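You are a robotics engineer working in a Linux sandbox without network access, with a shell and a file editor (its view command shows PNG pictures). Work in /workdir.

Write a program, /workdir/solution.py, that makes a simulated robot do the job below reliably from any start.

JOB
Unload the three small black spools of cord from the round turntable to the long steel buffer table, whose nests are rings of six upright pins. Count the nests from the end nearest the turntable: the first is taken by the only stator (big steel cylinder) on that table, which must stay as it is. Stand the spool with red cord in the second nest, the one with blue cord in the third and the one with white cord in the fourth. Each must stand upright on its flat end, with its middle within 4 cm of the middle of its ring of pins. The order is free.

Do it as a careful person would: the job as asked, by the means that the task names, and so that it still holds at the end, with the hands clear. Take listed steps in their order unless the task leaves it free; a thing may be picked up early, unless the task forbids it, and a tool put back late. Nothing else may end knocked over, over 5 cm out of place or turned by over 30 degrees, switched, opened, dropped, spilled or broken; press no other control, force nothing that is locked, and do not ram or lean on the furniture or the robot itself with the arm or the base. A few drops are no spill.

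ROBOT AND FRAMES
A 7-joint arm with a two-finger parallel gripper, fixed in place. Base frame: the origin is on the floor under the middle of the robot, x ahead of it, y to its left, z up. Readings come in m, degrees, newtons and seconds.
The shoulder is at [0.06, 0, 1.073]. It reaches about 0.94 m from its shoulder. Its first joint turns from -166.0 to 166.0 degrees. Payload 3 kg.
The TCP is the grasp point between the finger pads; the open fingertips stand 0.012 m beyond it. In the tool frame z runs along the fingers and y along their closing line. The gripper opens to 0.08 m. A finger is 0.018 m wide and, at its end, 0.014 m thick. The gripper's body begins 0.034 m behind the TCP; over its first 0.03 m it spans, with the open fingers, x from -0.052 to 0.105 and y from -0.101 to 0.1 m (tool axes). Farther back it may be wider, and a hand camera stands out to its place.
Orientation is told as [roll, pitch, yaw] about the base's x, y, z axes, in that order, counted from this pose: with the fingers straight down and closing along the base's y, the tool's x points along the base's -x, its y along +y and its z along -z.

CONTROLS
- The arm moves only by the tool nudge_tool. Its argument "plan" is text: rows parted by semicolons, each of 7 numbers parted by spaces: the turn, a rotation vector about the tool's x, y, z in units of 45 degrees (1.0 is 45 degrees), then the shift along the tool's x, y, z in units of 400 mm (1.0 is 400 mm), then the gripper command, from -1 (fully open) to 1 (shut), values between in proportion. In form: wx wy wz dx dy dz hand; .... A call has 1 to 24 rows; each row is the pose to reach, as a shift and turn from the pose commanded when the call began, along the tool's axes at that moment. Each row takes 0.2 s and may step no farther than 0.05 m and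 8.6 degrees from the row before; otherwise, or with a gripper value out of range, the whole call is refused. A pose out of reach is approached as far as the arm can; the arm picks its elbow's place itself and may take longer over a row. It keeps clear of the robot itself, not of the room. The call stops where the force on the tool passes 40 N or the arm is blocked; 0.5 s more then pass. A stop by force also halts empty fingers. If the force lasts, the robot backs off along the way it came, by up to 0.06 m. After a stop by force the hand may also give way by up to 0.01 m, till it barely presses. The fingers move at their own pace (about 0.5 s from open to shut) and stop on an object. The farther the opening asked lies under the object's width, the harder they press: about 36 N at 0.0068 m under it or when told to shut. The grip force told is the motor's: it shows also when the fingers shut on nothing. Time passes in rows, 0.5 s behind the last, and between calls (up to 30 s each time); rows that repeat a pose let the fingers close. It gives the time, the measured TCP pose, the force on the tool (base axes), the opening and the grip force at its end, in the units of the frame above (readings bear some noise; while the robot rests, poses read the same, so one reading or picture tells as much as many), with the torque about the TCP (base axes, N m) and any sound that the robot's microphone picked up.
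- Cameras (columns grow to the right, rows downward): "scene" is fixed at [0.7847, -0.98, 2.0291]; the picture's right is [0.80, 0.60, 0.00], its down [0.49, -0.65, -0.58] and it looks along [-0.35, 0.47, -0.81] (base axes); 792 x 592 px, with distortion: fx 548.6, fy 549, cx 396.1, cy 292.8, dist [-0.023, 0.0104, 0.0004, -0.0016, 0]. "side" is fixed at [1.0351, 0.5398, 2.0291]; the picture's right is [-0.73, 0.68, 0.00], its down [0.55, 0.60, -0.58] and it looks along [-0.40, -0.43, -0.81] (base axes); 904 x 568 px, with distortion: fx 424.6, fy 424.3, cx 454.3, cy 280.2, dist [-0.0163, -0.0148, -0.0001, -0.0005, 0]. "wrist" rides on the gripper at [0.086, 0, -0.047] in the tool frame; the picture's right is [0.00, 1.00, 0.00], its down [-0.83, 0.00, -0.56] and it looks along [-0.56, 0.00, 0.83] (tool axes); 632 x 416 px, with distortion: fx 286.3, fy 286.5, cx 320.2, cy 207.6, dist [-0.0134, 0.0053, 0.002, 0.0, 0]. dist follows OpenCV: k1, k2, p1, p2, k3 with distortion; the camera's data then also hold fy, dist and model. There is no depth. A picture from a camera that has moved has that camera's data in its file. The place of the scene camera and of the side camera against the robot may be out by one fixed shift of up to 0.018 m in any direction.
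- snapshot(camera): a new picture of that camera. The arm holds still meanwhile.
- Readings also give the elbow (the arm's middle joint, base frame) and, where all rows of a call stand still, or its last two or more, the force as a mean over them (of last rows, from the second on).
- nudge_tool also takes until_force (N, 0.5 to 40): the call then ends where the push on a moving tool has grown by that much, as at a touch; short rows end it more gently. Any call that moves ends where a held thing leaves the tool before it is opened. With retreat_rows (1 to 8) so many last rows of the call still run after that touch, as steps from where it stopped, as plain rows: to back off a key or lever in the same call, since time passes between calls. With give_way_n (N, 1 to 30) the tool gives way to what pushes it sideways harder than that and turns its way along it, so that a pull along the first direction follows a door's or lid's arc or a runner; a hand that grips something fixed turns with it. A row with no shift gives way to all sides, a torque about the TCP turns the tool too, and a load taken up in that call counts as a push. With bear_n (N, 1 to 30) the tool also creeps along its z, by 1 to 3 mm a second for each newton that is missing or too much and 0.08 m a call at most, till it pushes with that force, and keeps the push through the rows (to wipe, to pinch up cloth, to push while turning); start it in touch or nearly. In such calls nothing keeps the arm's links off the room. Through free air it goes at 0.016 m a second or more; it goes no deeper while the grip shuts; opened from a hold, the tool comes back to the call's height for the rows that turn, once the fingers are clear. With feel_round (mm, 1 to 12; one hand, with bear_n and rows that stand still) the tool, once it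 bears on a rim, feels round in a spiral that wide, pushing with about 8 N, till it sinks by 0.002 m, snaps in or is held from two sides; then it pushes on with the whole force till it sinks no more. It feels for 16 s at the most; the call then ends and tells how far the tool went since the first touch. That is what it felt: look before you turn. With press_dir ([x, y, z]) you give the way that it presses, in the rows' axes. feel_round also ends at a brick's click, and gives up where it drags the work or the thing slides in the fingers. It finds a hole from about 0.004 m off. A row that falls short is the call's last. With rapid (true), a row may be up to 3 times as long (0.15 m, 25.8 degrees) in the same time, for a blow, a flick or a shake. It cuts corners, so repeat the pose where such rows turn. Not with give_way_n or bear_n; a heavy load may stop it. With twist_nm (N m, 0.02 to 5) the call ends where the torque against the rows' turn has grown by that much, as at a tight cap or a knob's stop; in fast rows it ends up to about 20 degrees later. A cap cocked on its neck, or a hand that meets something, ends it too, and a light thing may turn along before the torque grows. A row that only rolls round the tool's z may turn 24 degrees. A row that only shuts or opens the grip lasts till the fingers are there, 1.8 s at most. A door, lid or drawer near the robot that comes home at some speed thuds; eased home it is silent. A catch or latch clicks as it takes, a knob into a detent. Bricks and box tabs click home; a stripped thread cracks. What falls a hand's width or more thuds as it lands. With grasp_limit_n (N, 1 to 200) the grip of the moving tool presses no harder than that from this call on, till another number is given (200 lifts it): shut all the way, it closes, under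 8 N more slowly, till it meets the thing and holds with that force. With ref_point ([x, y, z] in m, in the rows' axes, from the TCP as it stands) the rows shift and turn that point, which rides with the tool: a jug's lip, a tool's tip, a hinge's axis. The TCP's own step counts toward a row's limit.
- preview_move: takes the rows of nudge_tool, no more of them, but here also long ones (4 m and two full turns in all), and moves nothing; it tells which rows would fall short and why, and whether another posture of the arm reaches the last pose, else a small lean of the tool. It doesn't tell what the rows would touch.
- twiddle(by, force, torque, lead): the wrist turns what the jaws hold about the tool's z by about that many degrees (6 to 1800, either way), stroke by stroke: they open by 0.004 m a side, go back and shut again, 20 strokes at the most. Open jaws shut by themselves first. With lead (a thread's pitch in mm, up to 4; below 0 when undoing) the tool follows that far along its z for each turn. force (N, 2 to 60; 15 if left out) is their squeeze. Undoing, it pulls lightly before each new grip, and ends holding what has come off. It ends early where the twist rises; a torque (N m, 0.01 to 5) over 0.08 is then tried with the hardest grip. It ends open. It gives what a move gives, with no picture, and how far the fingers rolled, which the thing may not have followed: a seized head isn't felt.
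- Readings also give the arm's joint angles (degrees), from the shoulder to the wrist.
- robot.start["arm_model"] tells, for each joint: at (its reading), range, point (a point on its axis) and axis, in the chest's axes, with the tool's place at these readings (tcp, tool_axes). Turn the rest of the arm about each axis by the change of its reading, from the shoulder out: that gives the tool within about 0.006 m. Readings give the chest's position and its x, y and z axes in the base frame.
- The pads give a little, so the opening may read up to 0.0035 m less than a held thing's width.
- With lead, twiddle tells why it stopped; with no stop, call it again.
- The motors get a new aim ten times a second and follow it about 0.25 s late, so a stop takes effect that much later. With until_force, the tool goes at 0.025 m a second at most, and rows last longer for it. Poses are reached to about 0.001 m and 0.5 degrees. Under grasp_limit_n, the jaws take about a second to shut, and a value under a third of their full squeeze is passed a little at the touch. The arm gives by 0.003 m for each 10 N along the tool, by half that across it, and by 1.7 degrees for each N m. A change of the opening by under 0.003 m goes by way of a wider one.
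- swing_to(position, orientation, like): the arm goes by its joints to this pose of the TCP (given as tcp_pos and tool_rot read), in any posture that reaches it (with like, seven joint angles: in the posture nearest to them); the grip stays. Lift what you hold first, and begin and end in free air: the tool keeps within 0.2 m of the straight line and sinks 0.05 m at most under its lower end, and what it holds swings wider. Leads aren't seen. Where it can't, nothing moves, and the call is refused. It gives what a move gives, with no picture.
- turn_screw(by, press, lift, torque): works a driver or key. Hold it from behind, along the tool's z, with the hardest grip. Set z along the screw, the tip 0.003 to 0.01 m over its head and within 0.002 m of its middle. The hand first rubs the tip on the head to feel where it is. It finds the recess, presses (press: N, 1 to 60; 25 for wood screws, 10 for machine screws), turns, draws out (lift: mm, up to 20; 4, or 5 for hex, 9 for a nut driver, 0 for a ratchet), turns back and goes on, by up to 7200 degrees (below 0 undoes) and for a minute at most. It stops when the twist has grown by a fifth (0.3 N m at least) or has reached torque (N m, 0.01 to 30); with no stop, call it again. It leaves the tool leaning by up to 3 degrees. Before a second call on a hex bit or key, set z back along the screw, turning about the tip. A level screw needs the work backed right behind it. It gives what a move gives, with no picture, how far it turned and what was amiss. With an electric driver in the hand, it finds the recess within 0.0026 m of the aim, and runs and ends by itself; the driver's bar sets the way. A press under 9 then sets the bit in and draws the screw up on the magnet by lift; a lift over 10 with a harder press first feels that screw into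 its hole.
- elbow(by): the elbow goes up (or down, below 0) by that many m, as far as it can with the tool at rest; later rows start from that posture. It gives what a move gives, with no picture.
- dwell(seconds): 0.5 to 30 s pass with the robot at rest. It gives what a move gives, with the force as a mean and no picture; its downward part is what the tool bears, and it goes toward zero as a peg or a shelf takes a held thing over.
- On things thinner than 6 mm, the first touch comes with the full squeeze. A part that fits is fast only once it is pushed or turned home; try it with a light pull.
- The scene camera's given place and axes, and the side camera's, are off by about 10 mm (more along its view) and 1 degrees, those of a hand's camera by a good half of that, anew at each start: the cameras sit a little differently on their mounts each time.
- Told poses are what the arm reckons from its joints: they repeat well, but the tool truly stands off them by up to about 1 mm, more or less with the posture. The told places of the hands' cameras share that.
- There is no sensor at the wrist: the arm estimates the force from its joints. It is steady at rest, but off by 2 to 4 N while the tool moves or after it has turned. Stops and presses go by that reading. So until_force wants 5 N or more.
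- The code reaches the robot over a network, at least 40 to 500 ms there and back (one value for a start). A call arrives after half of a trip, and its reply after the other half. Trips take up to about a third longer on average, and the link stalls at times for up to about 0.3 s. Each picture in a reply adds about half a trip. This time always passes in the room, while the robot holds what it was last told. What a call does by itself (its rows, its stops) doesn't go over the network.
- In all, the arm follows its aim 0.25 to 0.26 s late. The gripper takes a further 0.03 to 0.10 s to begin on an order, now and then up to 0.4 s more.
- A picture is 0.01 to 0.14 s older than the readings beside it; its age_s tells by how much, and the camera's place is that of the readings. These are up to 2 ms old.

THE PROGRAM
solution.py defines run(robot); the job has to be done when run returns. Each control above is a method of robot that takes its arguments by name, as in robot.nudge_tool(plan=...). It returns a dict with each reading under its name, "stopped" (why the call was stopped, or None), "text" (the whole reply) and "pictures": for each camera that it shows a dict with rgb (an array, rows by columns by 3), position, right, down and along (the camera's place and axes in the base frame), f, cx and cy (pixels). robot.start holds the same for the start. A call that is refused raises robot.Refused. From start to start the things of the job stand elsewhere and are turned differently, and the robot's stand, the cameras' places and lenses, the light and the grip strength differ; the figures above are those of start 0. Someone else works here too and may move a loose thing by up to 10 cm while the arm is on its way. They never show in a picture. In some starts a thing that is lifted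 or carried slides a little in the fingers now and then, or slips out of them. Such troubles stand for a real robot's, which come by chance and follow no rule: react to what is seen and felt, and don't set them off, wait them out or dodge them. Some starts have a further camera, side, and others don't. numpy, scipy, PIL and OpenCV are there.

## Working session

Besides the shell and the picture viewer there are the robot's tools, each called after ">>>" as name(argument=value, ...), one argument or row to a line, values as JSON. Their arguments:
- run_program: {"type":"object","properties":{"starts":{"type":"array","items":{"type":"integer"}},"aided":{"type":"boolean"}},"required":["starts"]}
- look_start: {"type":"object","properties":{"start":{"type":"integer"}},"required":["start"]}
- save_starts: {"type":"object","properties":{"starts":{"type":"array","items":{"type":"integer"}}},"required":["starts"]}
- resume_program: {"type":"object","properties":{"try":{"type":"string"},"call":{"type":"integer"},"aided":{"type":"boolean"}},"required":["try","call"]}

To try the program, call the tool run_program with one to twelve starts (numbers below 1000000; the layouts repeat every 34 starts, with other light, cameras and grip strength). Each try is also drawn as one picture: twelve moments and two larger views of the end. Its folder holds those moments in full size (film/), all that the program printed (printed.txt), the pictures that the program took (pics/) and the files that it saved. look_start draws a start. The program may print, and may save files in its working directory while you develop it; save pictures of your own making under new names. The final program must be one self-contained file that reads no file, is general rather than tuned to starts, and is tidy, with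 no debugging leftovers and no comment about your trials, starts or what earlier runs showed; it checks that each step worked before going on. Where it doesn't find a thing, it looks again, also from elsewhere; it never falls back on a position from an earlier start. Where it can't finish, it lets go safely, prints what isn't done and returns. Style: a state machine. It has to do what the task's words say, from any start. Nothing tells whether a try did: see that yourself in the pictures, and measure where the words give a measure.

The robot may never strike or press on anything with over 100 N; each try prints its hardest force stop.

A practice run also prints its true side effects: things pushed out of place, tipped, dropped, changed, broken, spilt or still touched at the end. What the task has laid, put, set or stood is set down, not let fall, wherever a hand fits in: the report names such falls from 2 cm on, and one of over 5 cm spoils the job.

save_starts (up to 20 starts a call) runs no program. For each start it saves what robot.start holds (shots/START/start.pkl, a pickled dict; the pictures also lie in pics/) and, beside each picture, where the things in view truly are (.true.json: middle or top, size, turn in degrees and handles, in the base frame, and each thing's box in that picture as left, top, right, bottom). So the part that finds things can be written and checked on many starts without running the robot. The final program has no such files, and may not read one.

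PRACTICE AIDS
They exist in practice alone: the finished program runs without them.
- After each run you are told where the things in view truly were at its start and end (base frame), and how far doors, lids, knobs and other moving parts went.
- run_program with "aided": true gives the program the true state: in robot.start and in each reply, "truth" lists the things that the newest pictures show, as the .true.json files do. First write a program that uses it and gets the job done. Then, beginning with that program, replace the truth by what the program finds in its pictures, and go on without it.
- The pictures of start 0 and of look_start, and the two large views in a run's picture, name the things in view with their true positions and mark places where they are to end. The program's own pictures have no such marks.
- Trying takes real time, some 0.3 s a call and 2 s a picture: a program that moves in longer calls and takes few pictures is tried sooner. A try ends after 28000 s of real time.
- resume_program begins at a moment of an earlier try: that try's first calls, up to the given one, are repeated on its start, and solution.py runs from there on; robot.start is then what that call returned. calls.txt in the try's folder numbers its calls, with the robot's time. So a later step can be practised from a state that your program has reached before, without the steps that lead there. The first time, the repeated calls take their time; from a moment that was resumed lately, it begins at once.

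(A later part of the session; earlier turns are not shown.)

View /workdir/v/ends_final.png

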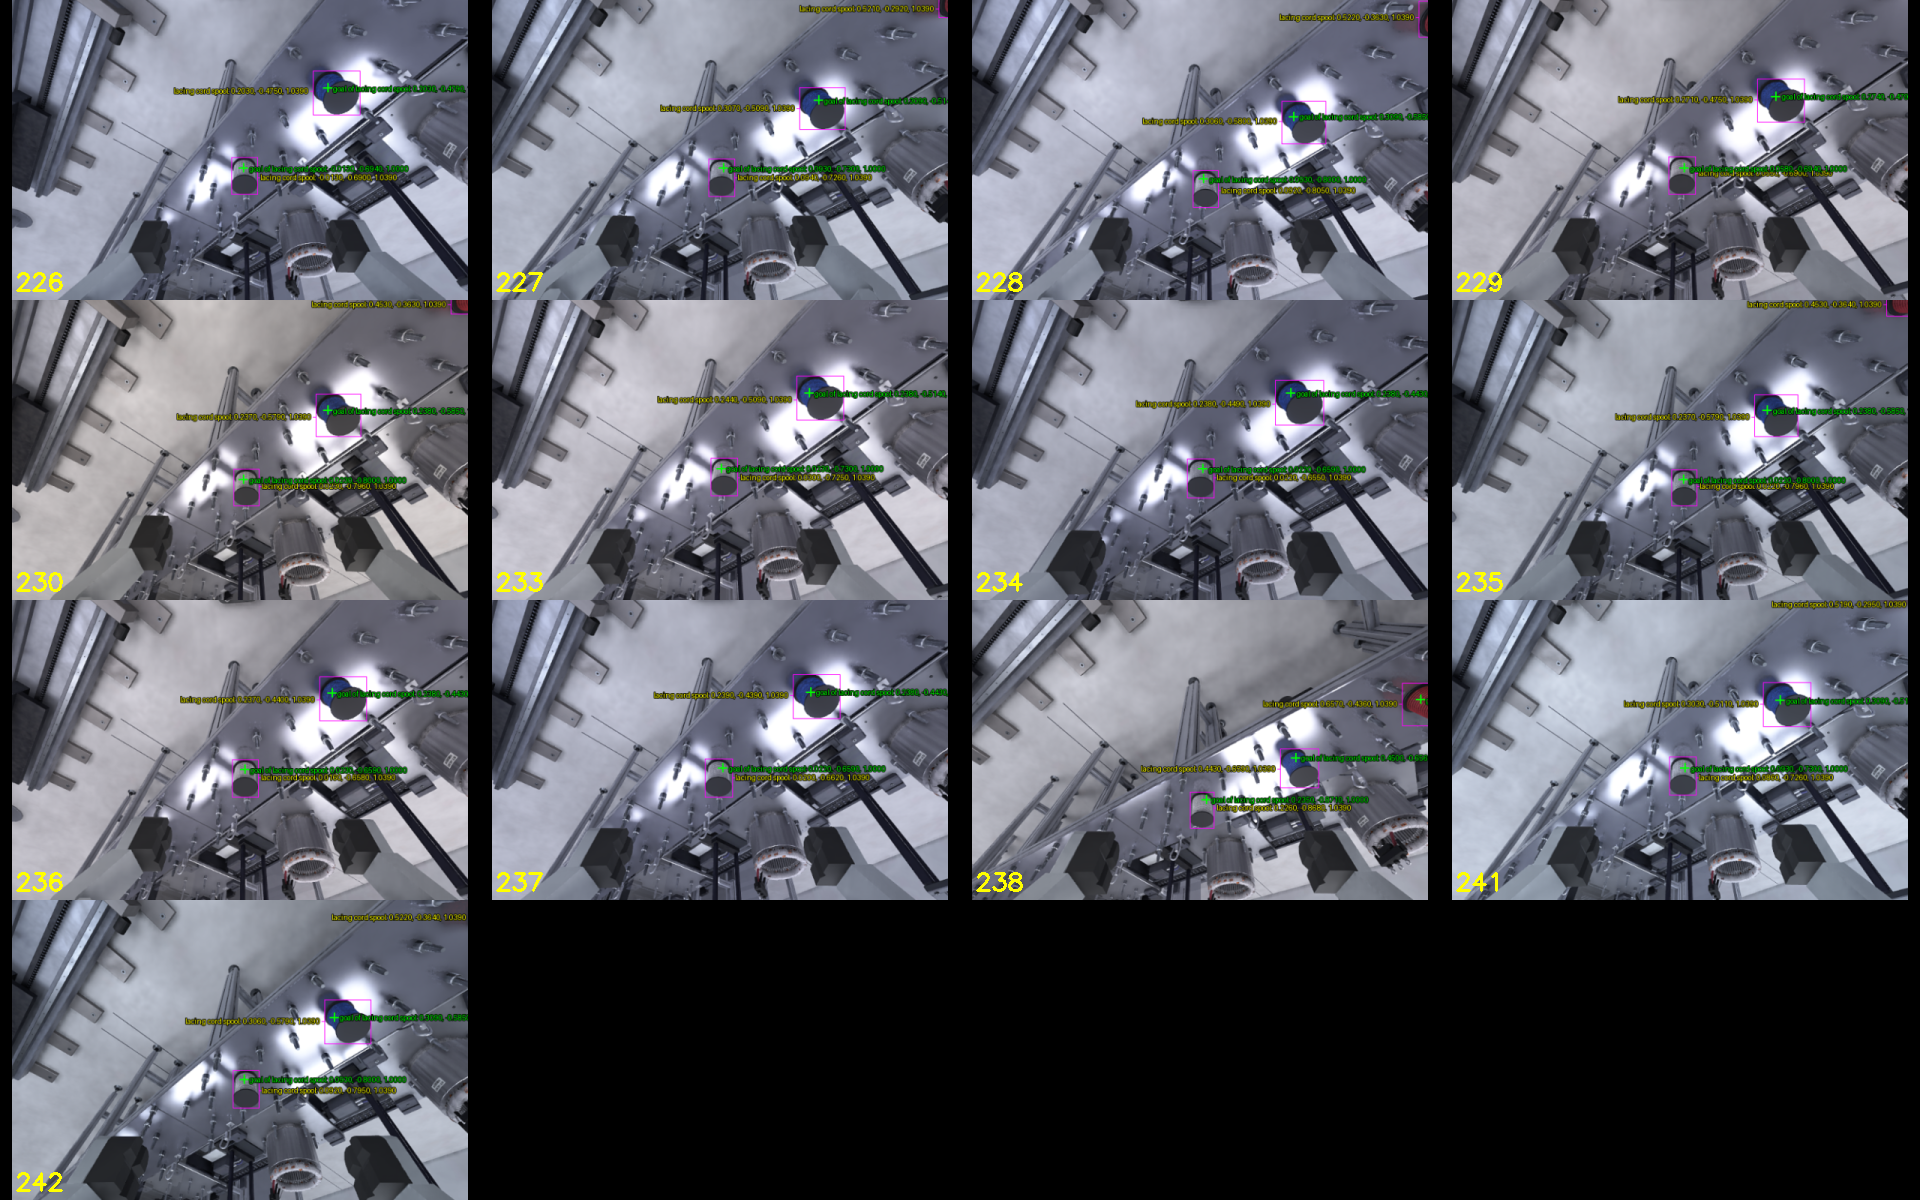

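>>> run_program(
  starts=[5003,18467,60211,137905,244871,318206,405559,512340,677018,731442,864097,990133],
)

```text
start 5003: the program ran to its end; ended at 303 s after 143 calls; force stops 0; side effects: none; picture: runs/026_start5003/film.png
truly, at the start (base frame, m): lacing cord spool middle [0.517, 0.595, 0.839], turned 133.0 degrees; buffer table second nest top [0.489, -0.192, 1.0], turned 45.0 degrees; lacing cord spool middle [0.255, 0.785, 0.839], turned 20.0 degrees; buffer table third nest top [0.274, -0.408, 1.0], turned 45.0 degrees; lacing cord spool middle [0.402, 0.788, 0.839], turned -53.0 degrees; buffer table fourth nest top [0.058, -0.624, 1.0], turned 45.0 degrees; stator middle [0.61, 0.09, 1.152], turned 28.0 degrees
truly, at the end (base frame, m): lacing cord spool middle [0.489, -0.188, 1.039], turned 7.0 degrees; buffer table second nest top [0.489, -0.192, 1.0], turned 45.0 degrees; lacing cord spool middle [0.271, -0.404, 1.039], turned -149.0 degrees; buffer table third nest top [0.274, -0.408, 1.0], turned 45.0 degrees; lacing cord spool middle [0.047, -0.619, 1.039], turned 71.0 degrees; buffer table fourth nest top [0.058, -0.624, 1.0], turned 45.0 degrees; stator middle [0.61, 0.09, 1.152], turned 28.0 degrees
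truly, parts that move: rotary table turns from 0 (shut) to 360 (open) degrees: 0 at the start, 0 to 0 on the way, -0 at the end
The white spool is not where it was seen; looking again.
Done: all three spools stand in their nests.

start 18467: the program ran to its end; ended at 275 s after 137 calls; force stops 0; side effects: none; picture: runs/026_start18467/film.png
truly, at the start (base frame, m): lacing cord spool middle [0.517, 0.595, 0.839], turned 133.0 degrees; buffer table second nest top [0.489, -0.192, 1.0], turned 45.0 degrees; lacing cord spool middle [0.255, 0.785, 0.839], turned 20.0 degrees; buffer table third nest top [0.274, -0.408, 1.0], turned 45.0 degrees; lacing cord spool middle [0.402, 0.788, 0.839], turned -53.0 degrees; buffer table fourth nest top [0.058, -0.624, 1.0], turned 45.0 degrees; stator middle [0.61, 0.09, 1.152], turned 28.0 degrees
truly, at the end (base frame, m): lacing cord spool middle [0.49, -0.188, 1.039], turned 51.0 degrees; buffer table second nest top [0.489, -0.192, 1.0], turned 45.0 degrees; lacing cord spool middle [0.274, -0.403, 1.039], turned -153.0 degrees; buffer table third nest top [0.274, -0.408, 1.0], turned 45.0 degrees; lacing cord spool middle [0.058, -0.619, 1.039], turned 80.0 degrees; buffer table fourth nest top [0.058, -0.624, 1.0], turned 45.0 degrees; stator middle [0.61, 0.09, 1.152], turned 28.0 degrees
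truly, parts that move: rotary table turns from 0 (shut) to 360 (open) degrees: 0 at the start, 0 to 0 on the way, -0 at the end
The red spool is not where it was seen; looking again.
Done: all three spools stand in their nests.

start 60211: the program ran to its end; ended at 291 s after 125 calls; force stops 0; side effects: none; picture: runs/026_start60211/film.png
truly, at the start (base frame, m): lacing cord spool middle [0.489, 0.345, 0.839], turned 76.0 degrees; buffer table second nest top [0.454, -0.369, 1.0], turned 45.0 degrees; lacing cord spool middle [0.195, 0.583, 0.839], turned -71.0 degrees; buffer table third nest top [0.238, -0.585, 1.0], turned 45.0 degrees; lacing cord spool middle [0.46, 0.688, 0.839], turned 17.0 degrees; buffer table fourth nest top [0.022, -0.8, 1.0], turned 45.0 degrees; stator middle [0.588, -0.084, 1.152], turned 43.0 degrees
truly, at the end (base frame, m): lacing cord spool middle [0.456, -0.363, 1.039], turned -45.0 degrees; buffer table second nest top [0.454, -0.369, 1.0], turned 45.0 degrees; lacing cord spool middle [0.236, -0.578, 1.039], turned 132.0 degrees; buffer table third nest top [0.238, -0.585, 1.0], turned 45.0 degrees; lacing cord spool middle [0.023, -0.795, 1.039], turned -92.0 degrees; buffer table fourth nest top [0.022, -0.8, 1.0], turned 45.0 degrees; stator middle [0.588, -0.084, 1.152], turned 43.0 degrees
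truly, parts that move: rotary table turns from 0 (shut) to 360 (open) degrees: -0 at the start, -0 to -0 on the way, -0 at the end
The white spool is not where it was seen; looking again.
Done: all three spools stand in their nests.

start 137905: the program ran to its end; ended at 237 s after 106 calls; force stops 0; side effects: none; picture: runs/026_start137905/film.png
truly, at the start (base frame, m): lacing cord spool middle [0.379, 0.484, 0.839], turned 161.0 degrees; buffer table second nest top [0.454, -0.369, 1.0], turned 45.0 degrees; lacing cord spool middle [0.223, 0.498, 0.839], turned -153.0 degrees; buffer table third nest top [0.238, -0.585, 1.0], turned 45.0 degrees; lacing cord spool middle [0.477, 0.664, 0.839], turned -179.0 degrees; buffer table fourth nest top [0.022, -0.8, 1.0], turned 45.0 degrees; stator middle [0.669, -0.153, 1.152], turned 33.0 degrees
truly, at the end (base frame, m): lacing cord spool middle [0.449, -0.364, 1.039], turned 22.0 degrees; buffer table second nest top [0.454, -0.369, 1.0], turned 45.0 degrees; lacing cord spool middle [0.234, -0.579, 1.039], turned 72.0 degrees; buffer table third nest top [0.238, -0.585, 1.0], turned 45.0 degrees; lacing cord spool middle [0.019, -0.795, 1.039], turned 85.0 degrees; buffer table fourth nest top [0.022, -0.8, 1.0], turned 45.0 degrees; stator middle [0.669, -0.153, 1.152], turned 33.0 degrees
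truly, parts that move: rotary table turns from 0 (shut) to 360 (open) degrees: -0 at the start, -0 to -0 on the way, -0 at the end
Done: all three spools stand in their nests.

start 244871: the program ran to its end; ended at 262 s after 129 calls; force stops 0; side effects: none; picture: runs/026_start244871/film.png
truly, at the start (base frame, m): lacing cord spool middle [0.477, 0.577, 0.839], turned 80.0 degrees; buffer table second nest top [0.525, -0.298, 1.0], turned 45.0 degrees; lacing cord spool middle [0.216, 0.629, 0.839], turned 137.0 degrees; buffer table third nest top [0.309, -0.514, 1.0], turned 45.0 degrees; lacing cord spool middle [0.537, 0.734, 0.839], turned -79.0 degrees; buffer table fourth nest top [0.093, -0.73, 1.0], turned 45.0 degrees; stator middle [0.772, -0.146, 1.152], turned 176.0 degrees
truly, at the end (base frame, m): lacing cord spool middle [0.522, -0.292, 1.039], turned -17.0 degrees; buffer table second nest top [0.525, -0.298, 1.0], turned 45.0 degrees; lacing cord spool middle [0.308, -0.509, 1.039], turned -23.0 degrees; buffer table third nest top [0.309, -0.514, 1.0], turned 45.0 degrees; lacing cord spool middle [0.095, -0.726, 1.039], turned 67.0 degrees; buffer table fourth nest top [0.093, -0.73, 1.0], turned 45.0 degrees; stator middle [0.772, -0.146, 1.152], turned 176.0 degrees
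truly, parts that move: rotary table turns from 0 (shut) to 360 (open) degrees: 0 at the start, 0 to 0 on the way, -0 at the end
Done: all three spools stand in their nests.

start 318206: the program ran to its end; ended at 225 s after 105 calls; force stops 0; side effects: none; picture: runs/026_start318206/film.png
truly, at the start (base frame, m): lacing cord spool middle [0.682, 0.352, 0.839], turned 71.0 degrees; buffer table second nest top [0.666, -0.44, 1.0], turned 45.0 degrees; lacing cord spool middle [0.544, 0.468, 0.839], turned 67.0 degrees; buffer table third nest top [0.45, -0.655, 1.0], turned 45.0 degrees; lacing cord spool middle [0.728, 0.588, 0.839], turned 52.0 degrees; buffer table fourth nest top [0.235, -0.871, 1.0], turned 45.0 degrees; stator middle [0.841, -0.296, 1.152], turned 139.0 degrees
truly, at the end (base frame, m): lacing cord spool middle [0.661, -0.433, 1.039], turned 27.0 degrees; buffer table second nest top [0.666, -0.44, 1.0], turned 45.0 degrees; lacing cord spool middle [0.447, -0.65, 1.039], turned -86.0 degrees; buffer table third nest top [0.45, -0.655, 1.0], turned 45.0 degrees; lacing cord spool middle [0.233, -0.868, 1.039], turned -42.0 degrees; buffer table fourth nest top [0.235, -0.871, 1.0], turned 45.0 degrees; stator middle [0.841, -0.296, 1.152], turned 139.0 degrees
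truly, parts that move: rotary table turns from 0 (shut) to 360 (open) degrees: 0 at the start, 0 to 0 on the way, 0 at the end
Done: all three spools stand in their nests.

start 405559: the program ran to its end; ended at 244 s after 118 calls; force stops 0; side effects: none; picture: runs/026_start405559/film.png
truly, at the start (base frame, m): lacing cord spool middle [0.501, 0.516, 0.839], turned 19.0 degrees; buffer table second nest top [0.489, -0.263, 1.0], turned 45.0 degrees; lacing cord spool middle [0.211, 0.744, 0.839], turned 49.0 degrees; buffer table third nest top [0.274, -0.479, 1.0], turned 45.0 degrees; lacing cord spool middle [0.434, 0.726, 0.839], turned 43.0 degrees; buffer table fourth nest top [0.058, -0.694, 1.0], turned 45.0 degrees; stator middle [0.689, 0.031, 1.152], turned -133.0 degrees
truly, at the end (base frame, m): lacing cord spool middle [0.489, -0.259, 1.039], turned -74.0 degrees; buffer table second nest top [0.489, -0.263, 1.0], turned 45.0 degrees; lacing cord spool middle [0.273, -0.476, 1.039], turned -116.0 degrees; buffer table third nest top [0.274, -0.479, 1.0], turned 45.0 degrees; lacing cord spool middle [0.058, -0.692, 1.039], turned -140.0 degrees; buffer table fourth nest top [0.058, -0.694, 1.0], turned 45.0 degrees; stator middle [0.689, 0.031, 1.152], turned -133.0 degrees
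truly, parts that move: rotary table turns from 0 (shut) to 360 (open) degrees: 0 at the start, 0 to 0 on the way, 0 at the end
The red spool is not where it was seen; looking again.
Done: all three spools stand in their nests.

start 512340: the program ran to its end; ended at 301 s after 148 calls; force stops 0; side effects: none; picture: runs/026_start512340/film.png
truly, at the start (base frame, m): lacing cord spool middle [0.393, 0.671, 0.839], turned 69.0 degrees; buffer table second nest top [0.454, -0.228, 1.0], turned 45.0 degrees; lacing cord spool middle [0.173, 0.726, 0.839], turned 71.0 degrees; buffer table third nest top [0.238, -0.443, 1.0], turned 45.0 degrees; lacing cord spool middle [0.446, 0.8, 0.839], turned -61.0 degrees; buffer table fourth nest top [0.022, -0.659, 1.0], turned 45.0 degrees; stator middle [0.747, 0.08, 1.152], turned 62.0 degrees
truly, at the end (base frame, m): lacing cord spool middle [0.455, -0.22, 1.039], turned 8.0 degrees; buffer table second nest top [0.454, -0.228, 1.0], turned 45.0 degrees; lacing cord spool middle [0.237, -0.438, 1.039], turned -36.0 degrees; buffer table third nest top [0.238, -0.443, 1.0], turned 45.0 degrees; lacing cord spool middle [0.024, -0.654, 1.039], turned 152.0 degrees; buffer table fourth nest top [0.022, -0.659, 1.0], turned 45.0 degrees; stator middle [0.747, 0.08, 1.152], turned 62.0 degrees
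truly, parts that move: rotary table turns from 0 (shut) to 360 (open) degrees: 0 at the start, 0 to 0 on the way, 0 at the end
The blue spool is not where it was seen; looking again.
Done: all three spools stand in their nests.

start 677018: the program ran to its end; ended at 281 s after 141 calls; force stops 0; side effects: none; picture: runs/026_start677018/film.png
truly, at the start (base frame, m): lacing cord spool middle [0.359, 0.643, 0.839], turned -77.0 degrees; buffer table second nest top [0.454, -0.228, 1.0], turned 45.0 degrees; lacing cord spool middle [0.136, 0.804, 0.839], turned 101.0 degrees; buffer table third nest top [0.238, -0.443, 1.0], turned 45.0 degrees; lacing cord spool middle [0.431, 0.782, 0.839], turned -81.0 degrees; buffer table fourth nest top [0.023, -0.659, 1.0], turned 45.0 degrees; stator middle [0.669, -0.012, 1.152], turned 33.0 degrees
truly, at the end (base frame, m): lacing cord spool middle [0.454, -0.223, 1.039], turned -139.0 degrees; buffer table second nest top [0.454, -0.228, 1.0], turned 45.0 degrees; lacing cord spool middle [0.238, -0.439, 1.039], turned -41.0 degrees; buffer table third nest top [0.238, -0.443, 1.0], turned 45.0 degrees; lacing cord spool middle [0.023, -0.655, 1.039], turned 55.0 degrees; buffer table fourth nest top [0.023, -0.659, 1.0], turned 45.0 degrees; stator middle [0.669, -0.012, 1.152], turned 33.0 degrees
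truly, parts that move: rotary table turns from 0 (shut) to 360 (open) degrees: 0 at the start, 0 to 0 on the way, -0 at the end
The red spool is not where it was seen; looking again.
Done: all three spools stand in their nests.

start 731442: the program ran to its end; ended at 241 s after 114 calls; force stops 0; side effects: none; picture: runs/026_start731442/film.png
truly, at the start (base frame, m): lacing cord spool middle [0.682, 0.352, 0.839], turned 71.0 degrees; buffer table second nest top [0.666, -0.44, 1.0], turned 45.0 degrees; lacing cord spool middle [0.544, 0.468, 0.839], turned 67.0 degrees; buffer table third nest top [0.45, -0.655, 1.0], turned 45.0 degrees; lacing cord spool middle [0.728, 0.588, 0.839], turned 52.0 degrees; buffer table fourth nest top [0.235, -0.871, 1.0], turned 45.0 degrees; stator middle [0.841, -0.296, 1.152], turned 139.0 degrees
truly, at the end (base frame, m): lacing cord spool middle [0.661, -0.434, 1.039], turned 25.0 degrees; buffer table second nest top [0.666, -0.44, 1.0], turned 45.0 degrees; lacing cord spool middle [0.446, -0.651, 1.039], turned -48.0 degrees; buffer table third nest top [0.45, -0.655, 1.0], turned 45.0 degrees; lacing cord spool middle [0.231, -0.866, 1.039], turned -43.0 degrees; buffer table fourth nest top [0.235, -0.871, 1.0], turned 45.0 degrees; stator middle [0.841, -0.296, 1.152], turned 139.0 degrees
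truly, parts that move: rotary table turns from 0 (shut) to 360 (open) degrees: 0 at the start, 0 to 0 on the way, -0 at the end
The blue spool is not where it was seen; looking again.
Done: all three spools stand in their nests.

start 864097: the program ran to its end; ended at 230 s after 110 calls; force stops 0; side effects: none; picture: runs/026_start864097/film.png
truly, at the start (base frame, m): lacing cord spool middle [0.539, 0.433, 0.839], turned -58.0 degrees; buffer table second nest top [0.525, -0.369, 1.0], turned 45.0 degrees; lacing cord spool middle [0.306, 0.486, 0.839], turned 122.0 degrees; buffer table third nest top [0.309, -0.585, 1.0], turned 45.0 degrees; lacing cord spool middle [0.507, 0.641, 0.839], turned 75.0 degrees; buffer table fourth nest top [0.093, -0.8, 1.0], turned 45.0 degrees; stator middle [0.704, -0.221, 1.152], turned -85.0 degrees
truly, at the end (base frame, m): lacing cord spool middle [0.52, -0.364, 1.039], turned -88.0 degrees; buffer table second nest top [0.525, -0.369, 1.0], turned 45.0 degrees; lacing cord spool middle [0.306, -0.578, 1.039], turned -28.0 degrees; buffer table third nest top [0.309, -0.585, 1.0], turned 45.0 degrees; lacing cord spool middle [0.091, -0.796, 1.039], turned -48.0 degrees; buffer table fourth nest top [0.093, -0.8, 1.0], turned 45.0 degrees; stator middle [0.704, -0.221, 1.152], turned -85.0 degrees
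truly, parts that move: rotary table turns from 0 (shut) to 360 (open) degrees: -0 at the start, -0 to -0 on the way, -0 at the end
Done: all three spools stand in their nests.

start 990133: the program ran to its end; ended at 297 s after 144 calls; force stops 0; side effects: none; picture: runs/026_start990133/film.png
truly, at the start (base frame, m): lacing cord spool middle [0.564, 0.401, 0.839], turned -132.0 degrees; buffer table second nest top [0.525, -0.369, 1.0], turned 45.0 degrees; lacing cord spool middle [0.316, 0.522, 0.839], turned -142.0 degrees; buffer table third nest top [0.309, -0.585, 1.0], turned 45.0 degrees; lacing cord spool middle [0.544, 0.699, 0.839], turned 34.0 degrees; buffer table fourth nest top [0.093, -0.8, 1.0], turned 45.0 degrees; stator middle [0.698, -0.233, 1.152], turned -41.0 degrees
truly, at the end (base frame, m): lacing cord spool middle [0.52, -0.362, 1.039], turned -169.0 degrees; buffer table second nest top [0.525, -0.369, 1.0], turned 45.0 degrees; lacing cord spool middle [0.307, -0.58, 1.039], turned 131.0 degrees; buffer table third nest top [0.309, -0.585, 1.0], turned 45.0 degrees; lacing cord spool middle [0.093, -0.797, 1.039], turned -129.0 degrees; buffer table fourth nest top [0.093, -0.8, 1.0], turned 45.0 degrees; stator middle [0.698, -0.233, 1.152], turned -41.0 degrees
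truly, parts that move: rotary table turns from 0 (shut) to 360 (open) degrees: 0 at the start, 0 to 0 on the way, 0 at the end
The blue spool is not where it was seen; looking again.
Done: all three spools stand in their nests.
```

```bash
cd /workdir && cmp solution.py runs/026_start990133/solution.py && cmp solution.py lib.py && echo same; grep -l "not where" runs/02[456]_*/printed.txt | wc -l; cat runs/02[456]_*/printed.txt | sort | uniq -c; python - <<'E'
import glob,cv2,numpy as np
T=[]
for d in sorted(glob.glob('runs/026_*')):
    im=cv2.imread(sorted(glob.glob(d+'/pics/*_wrist.png'))[-2])
    im=cv2.resize(im,(456,300),interpolation=cv2.INTER_AREA); cv2.putText(im,d.split('start')[1],(15,290),0,0.8,(0,255,255),2); T.append(im)
cv2.imwrite('v/ends_final3.png',np.vstack([np.hstack(T[i:i+4]) for i in range(0,len(T),4)]))
E
```

```text
same
12
     25 Done: all three spools stand in their nests.
      4 The blue spool is not where it was seen; looking again.
      6 The red spool is not where it was seen; looking again.
      1 The white spool has tilted in the fingers by 19 degrees.
      2 The white spool is not where it was seen; looking again.
```

View /workdir/v/ends_final3.png

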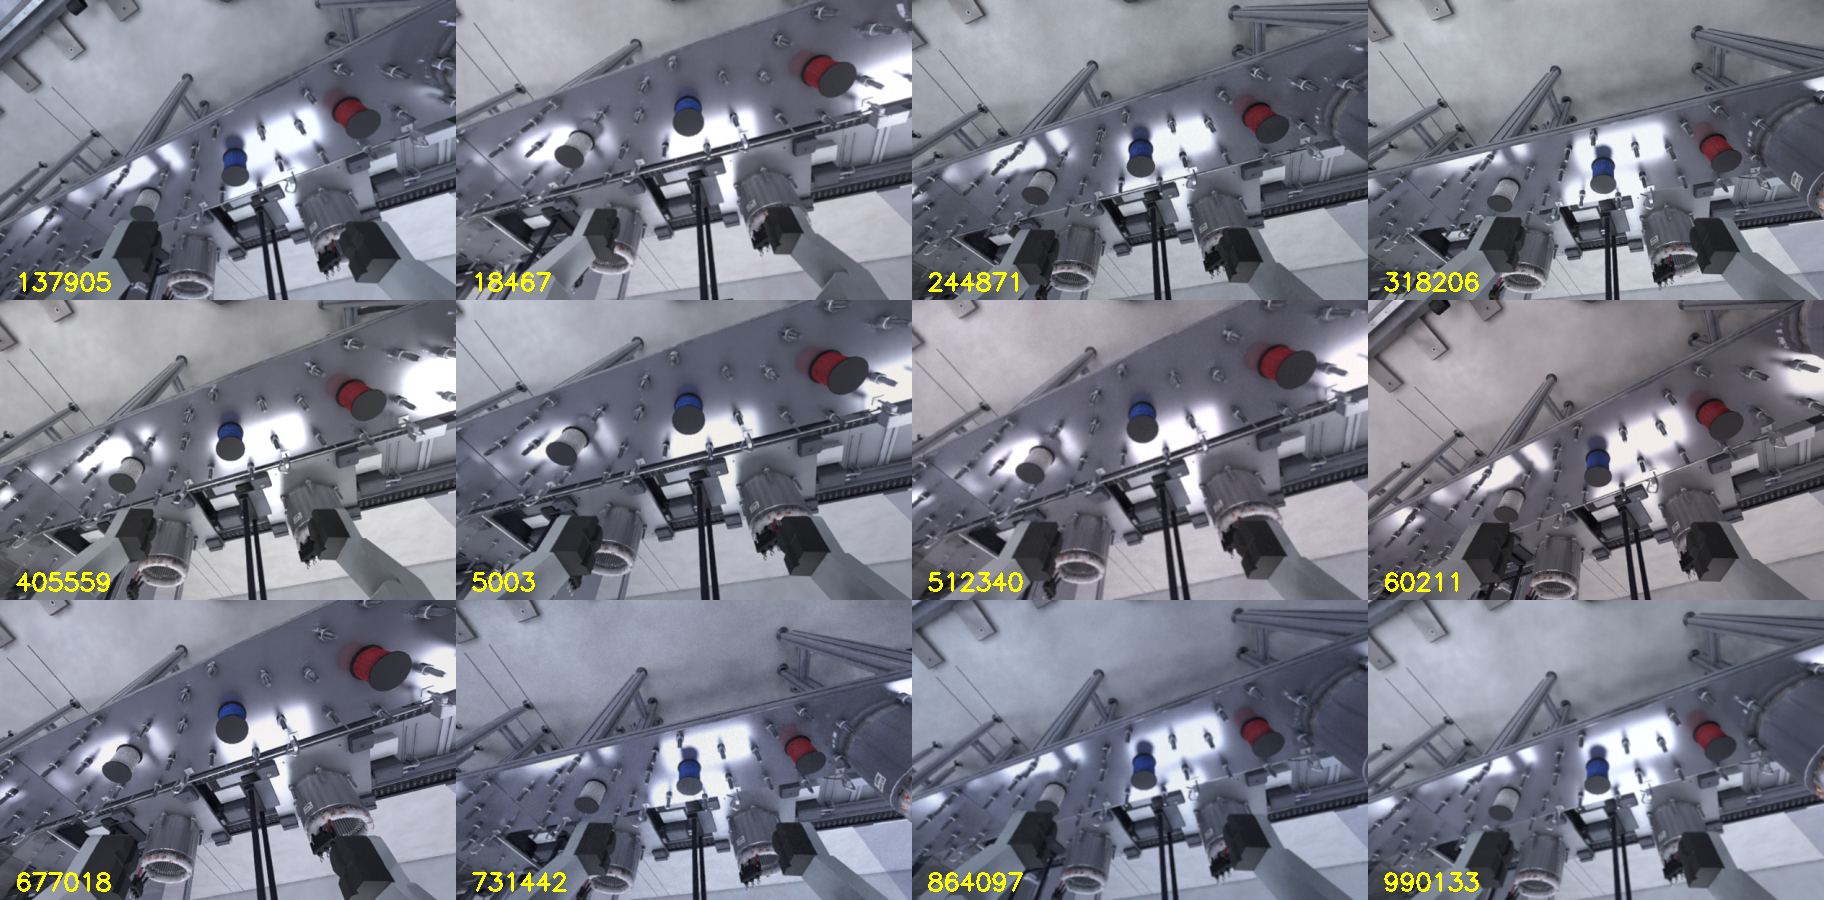

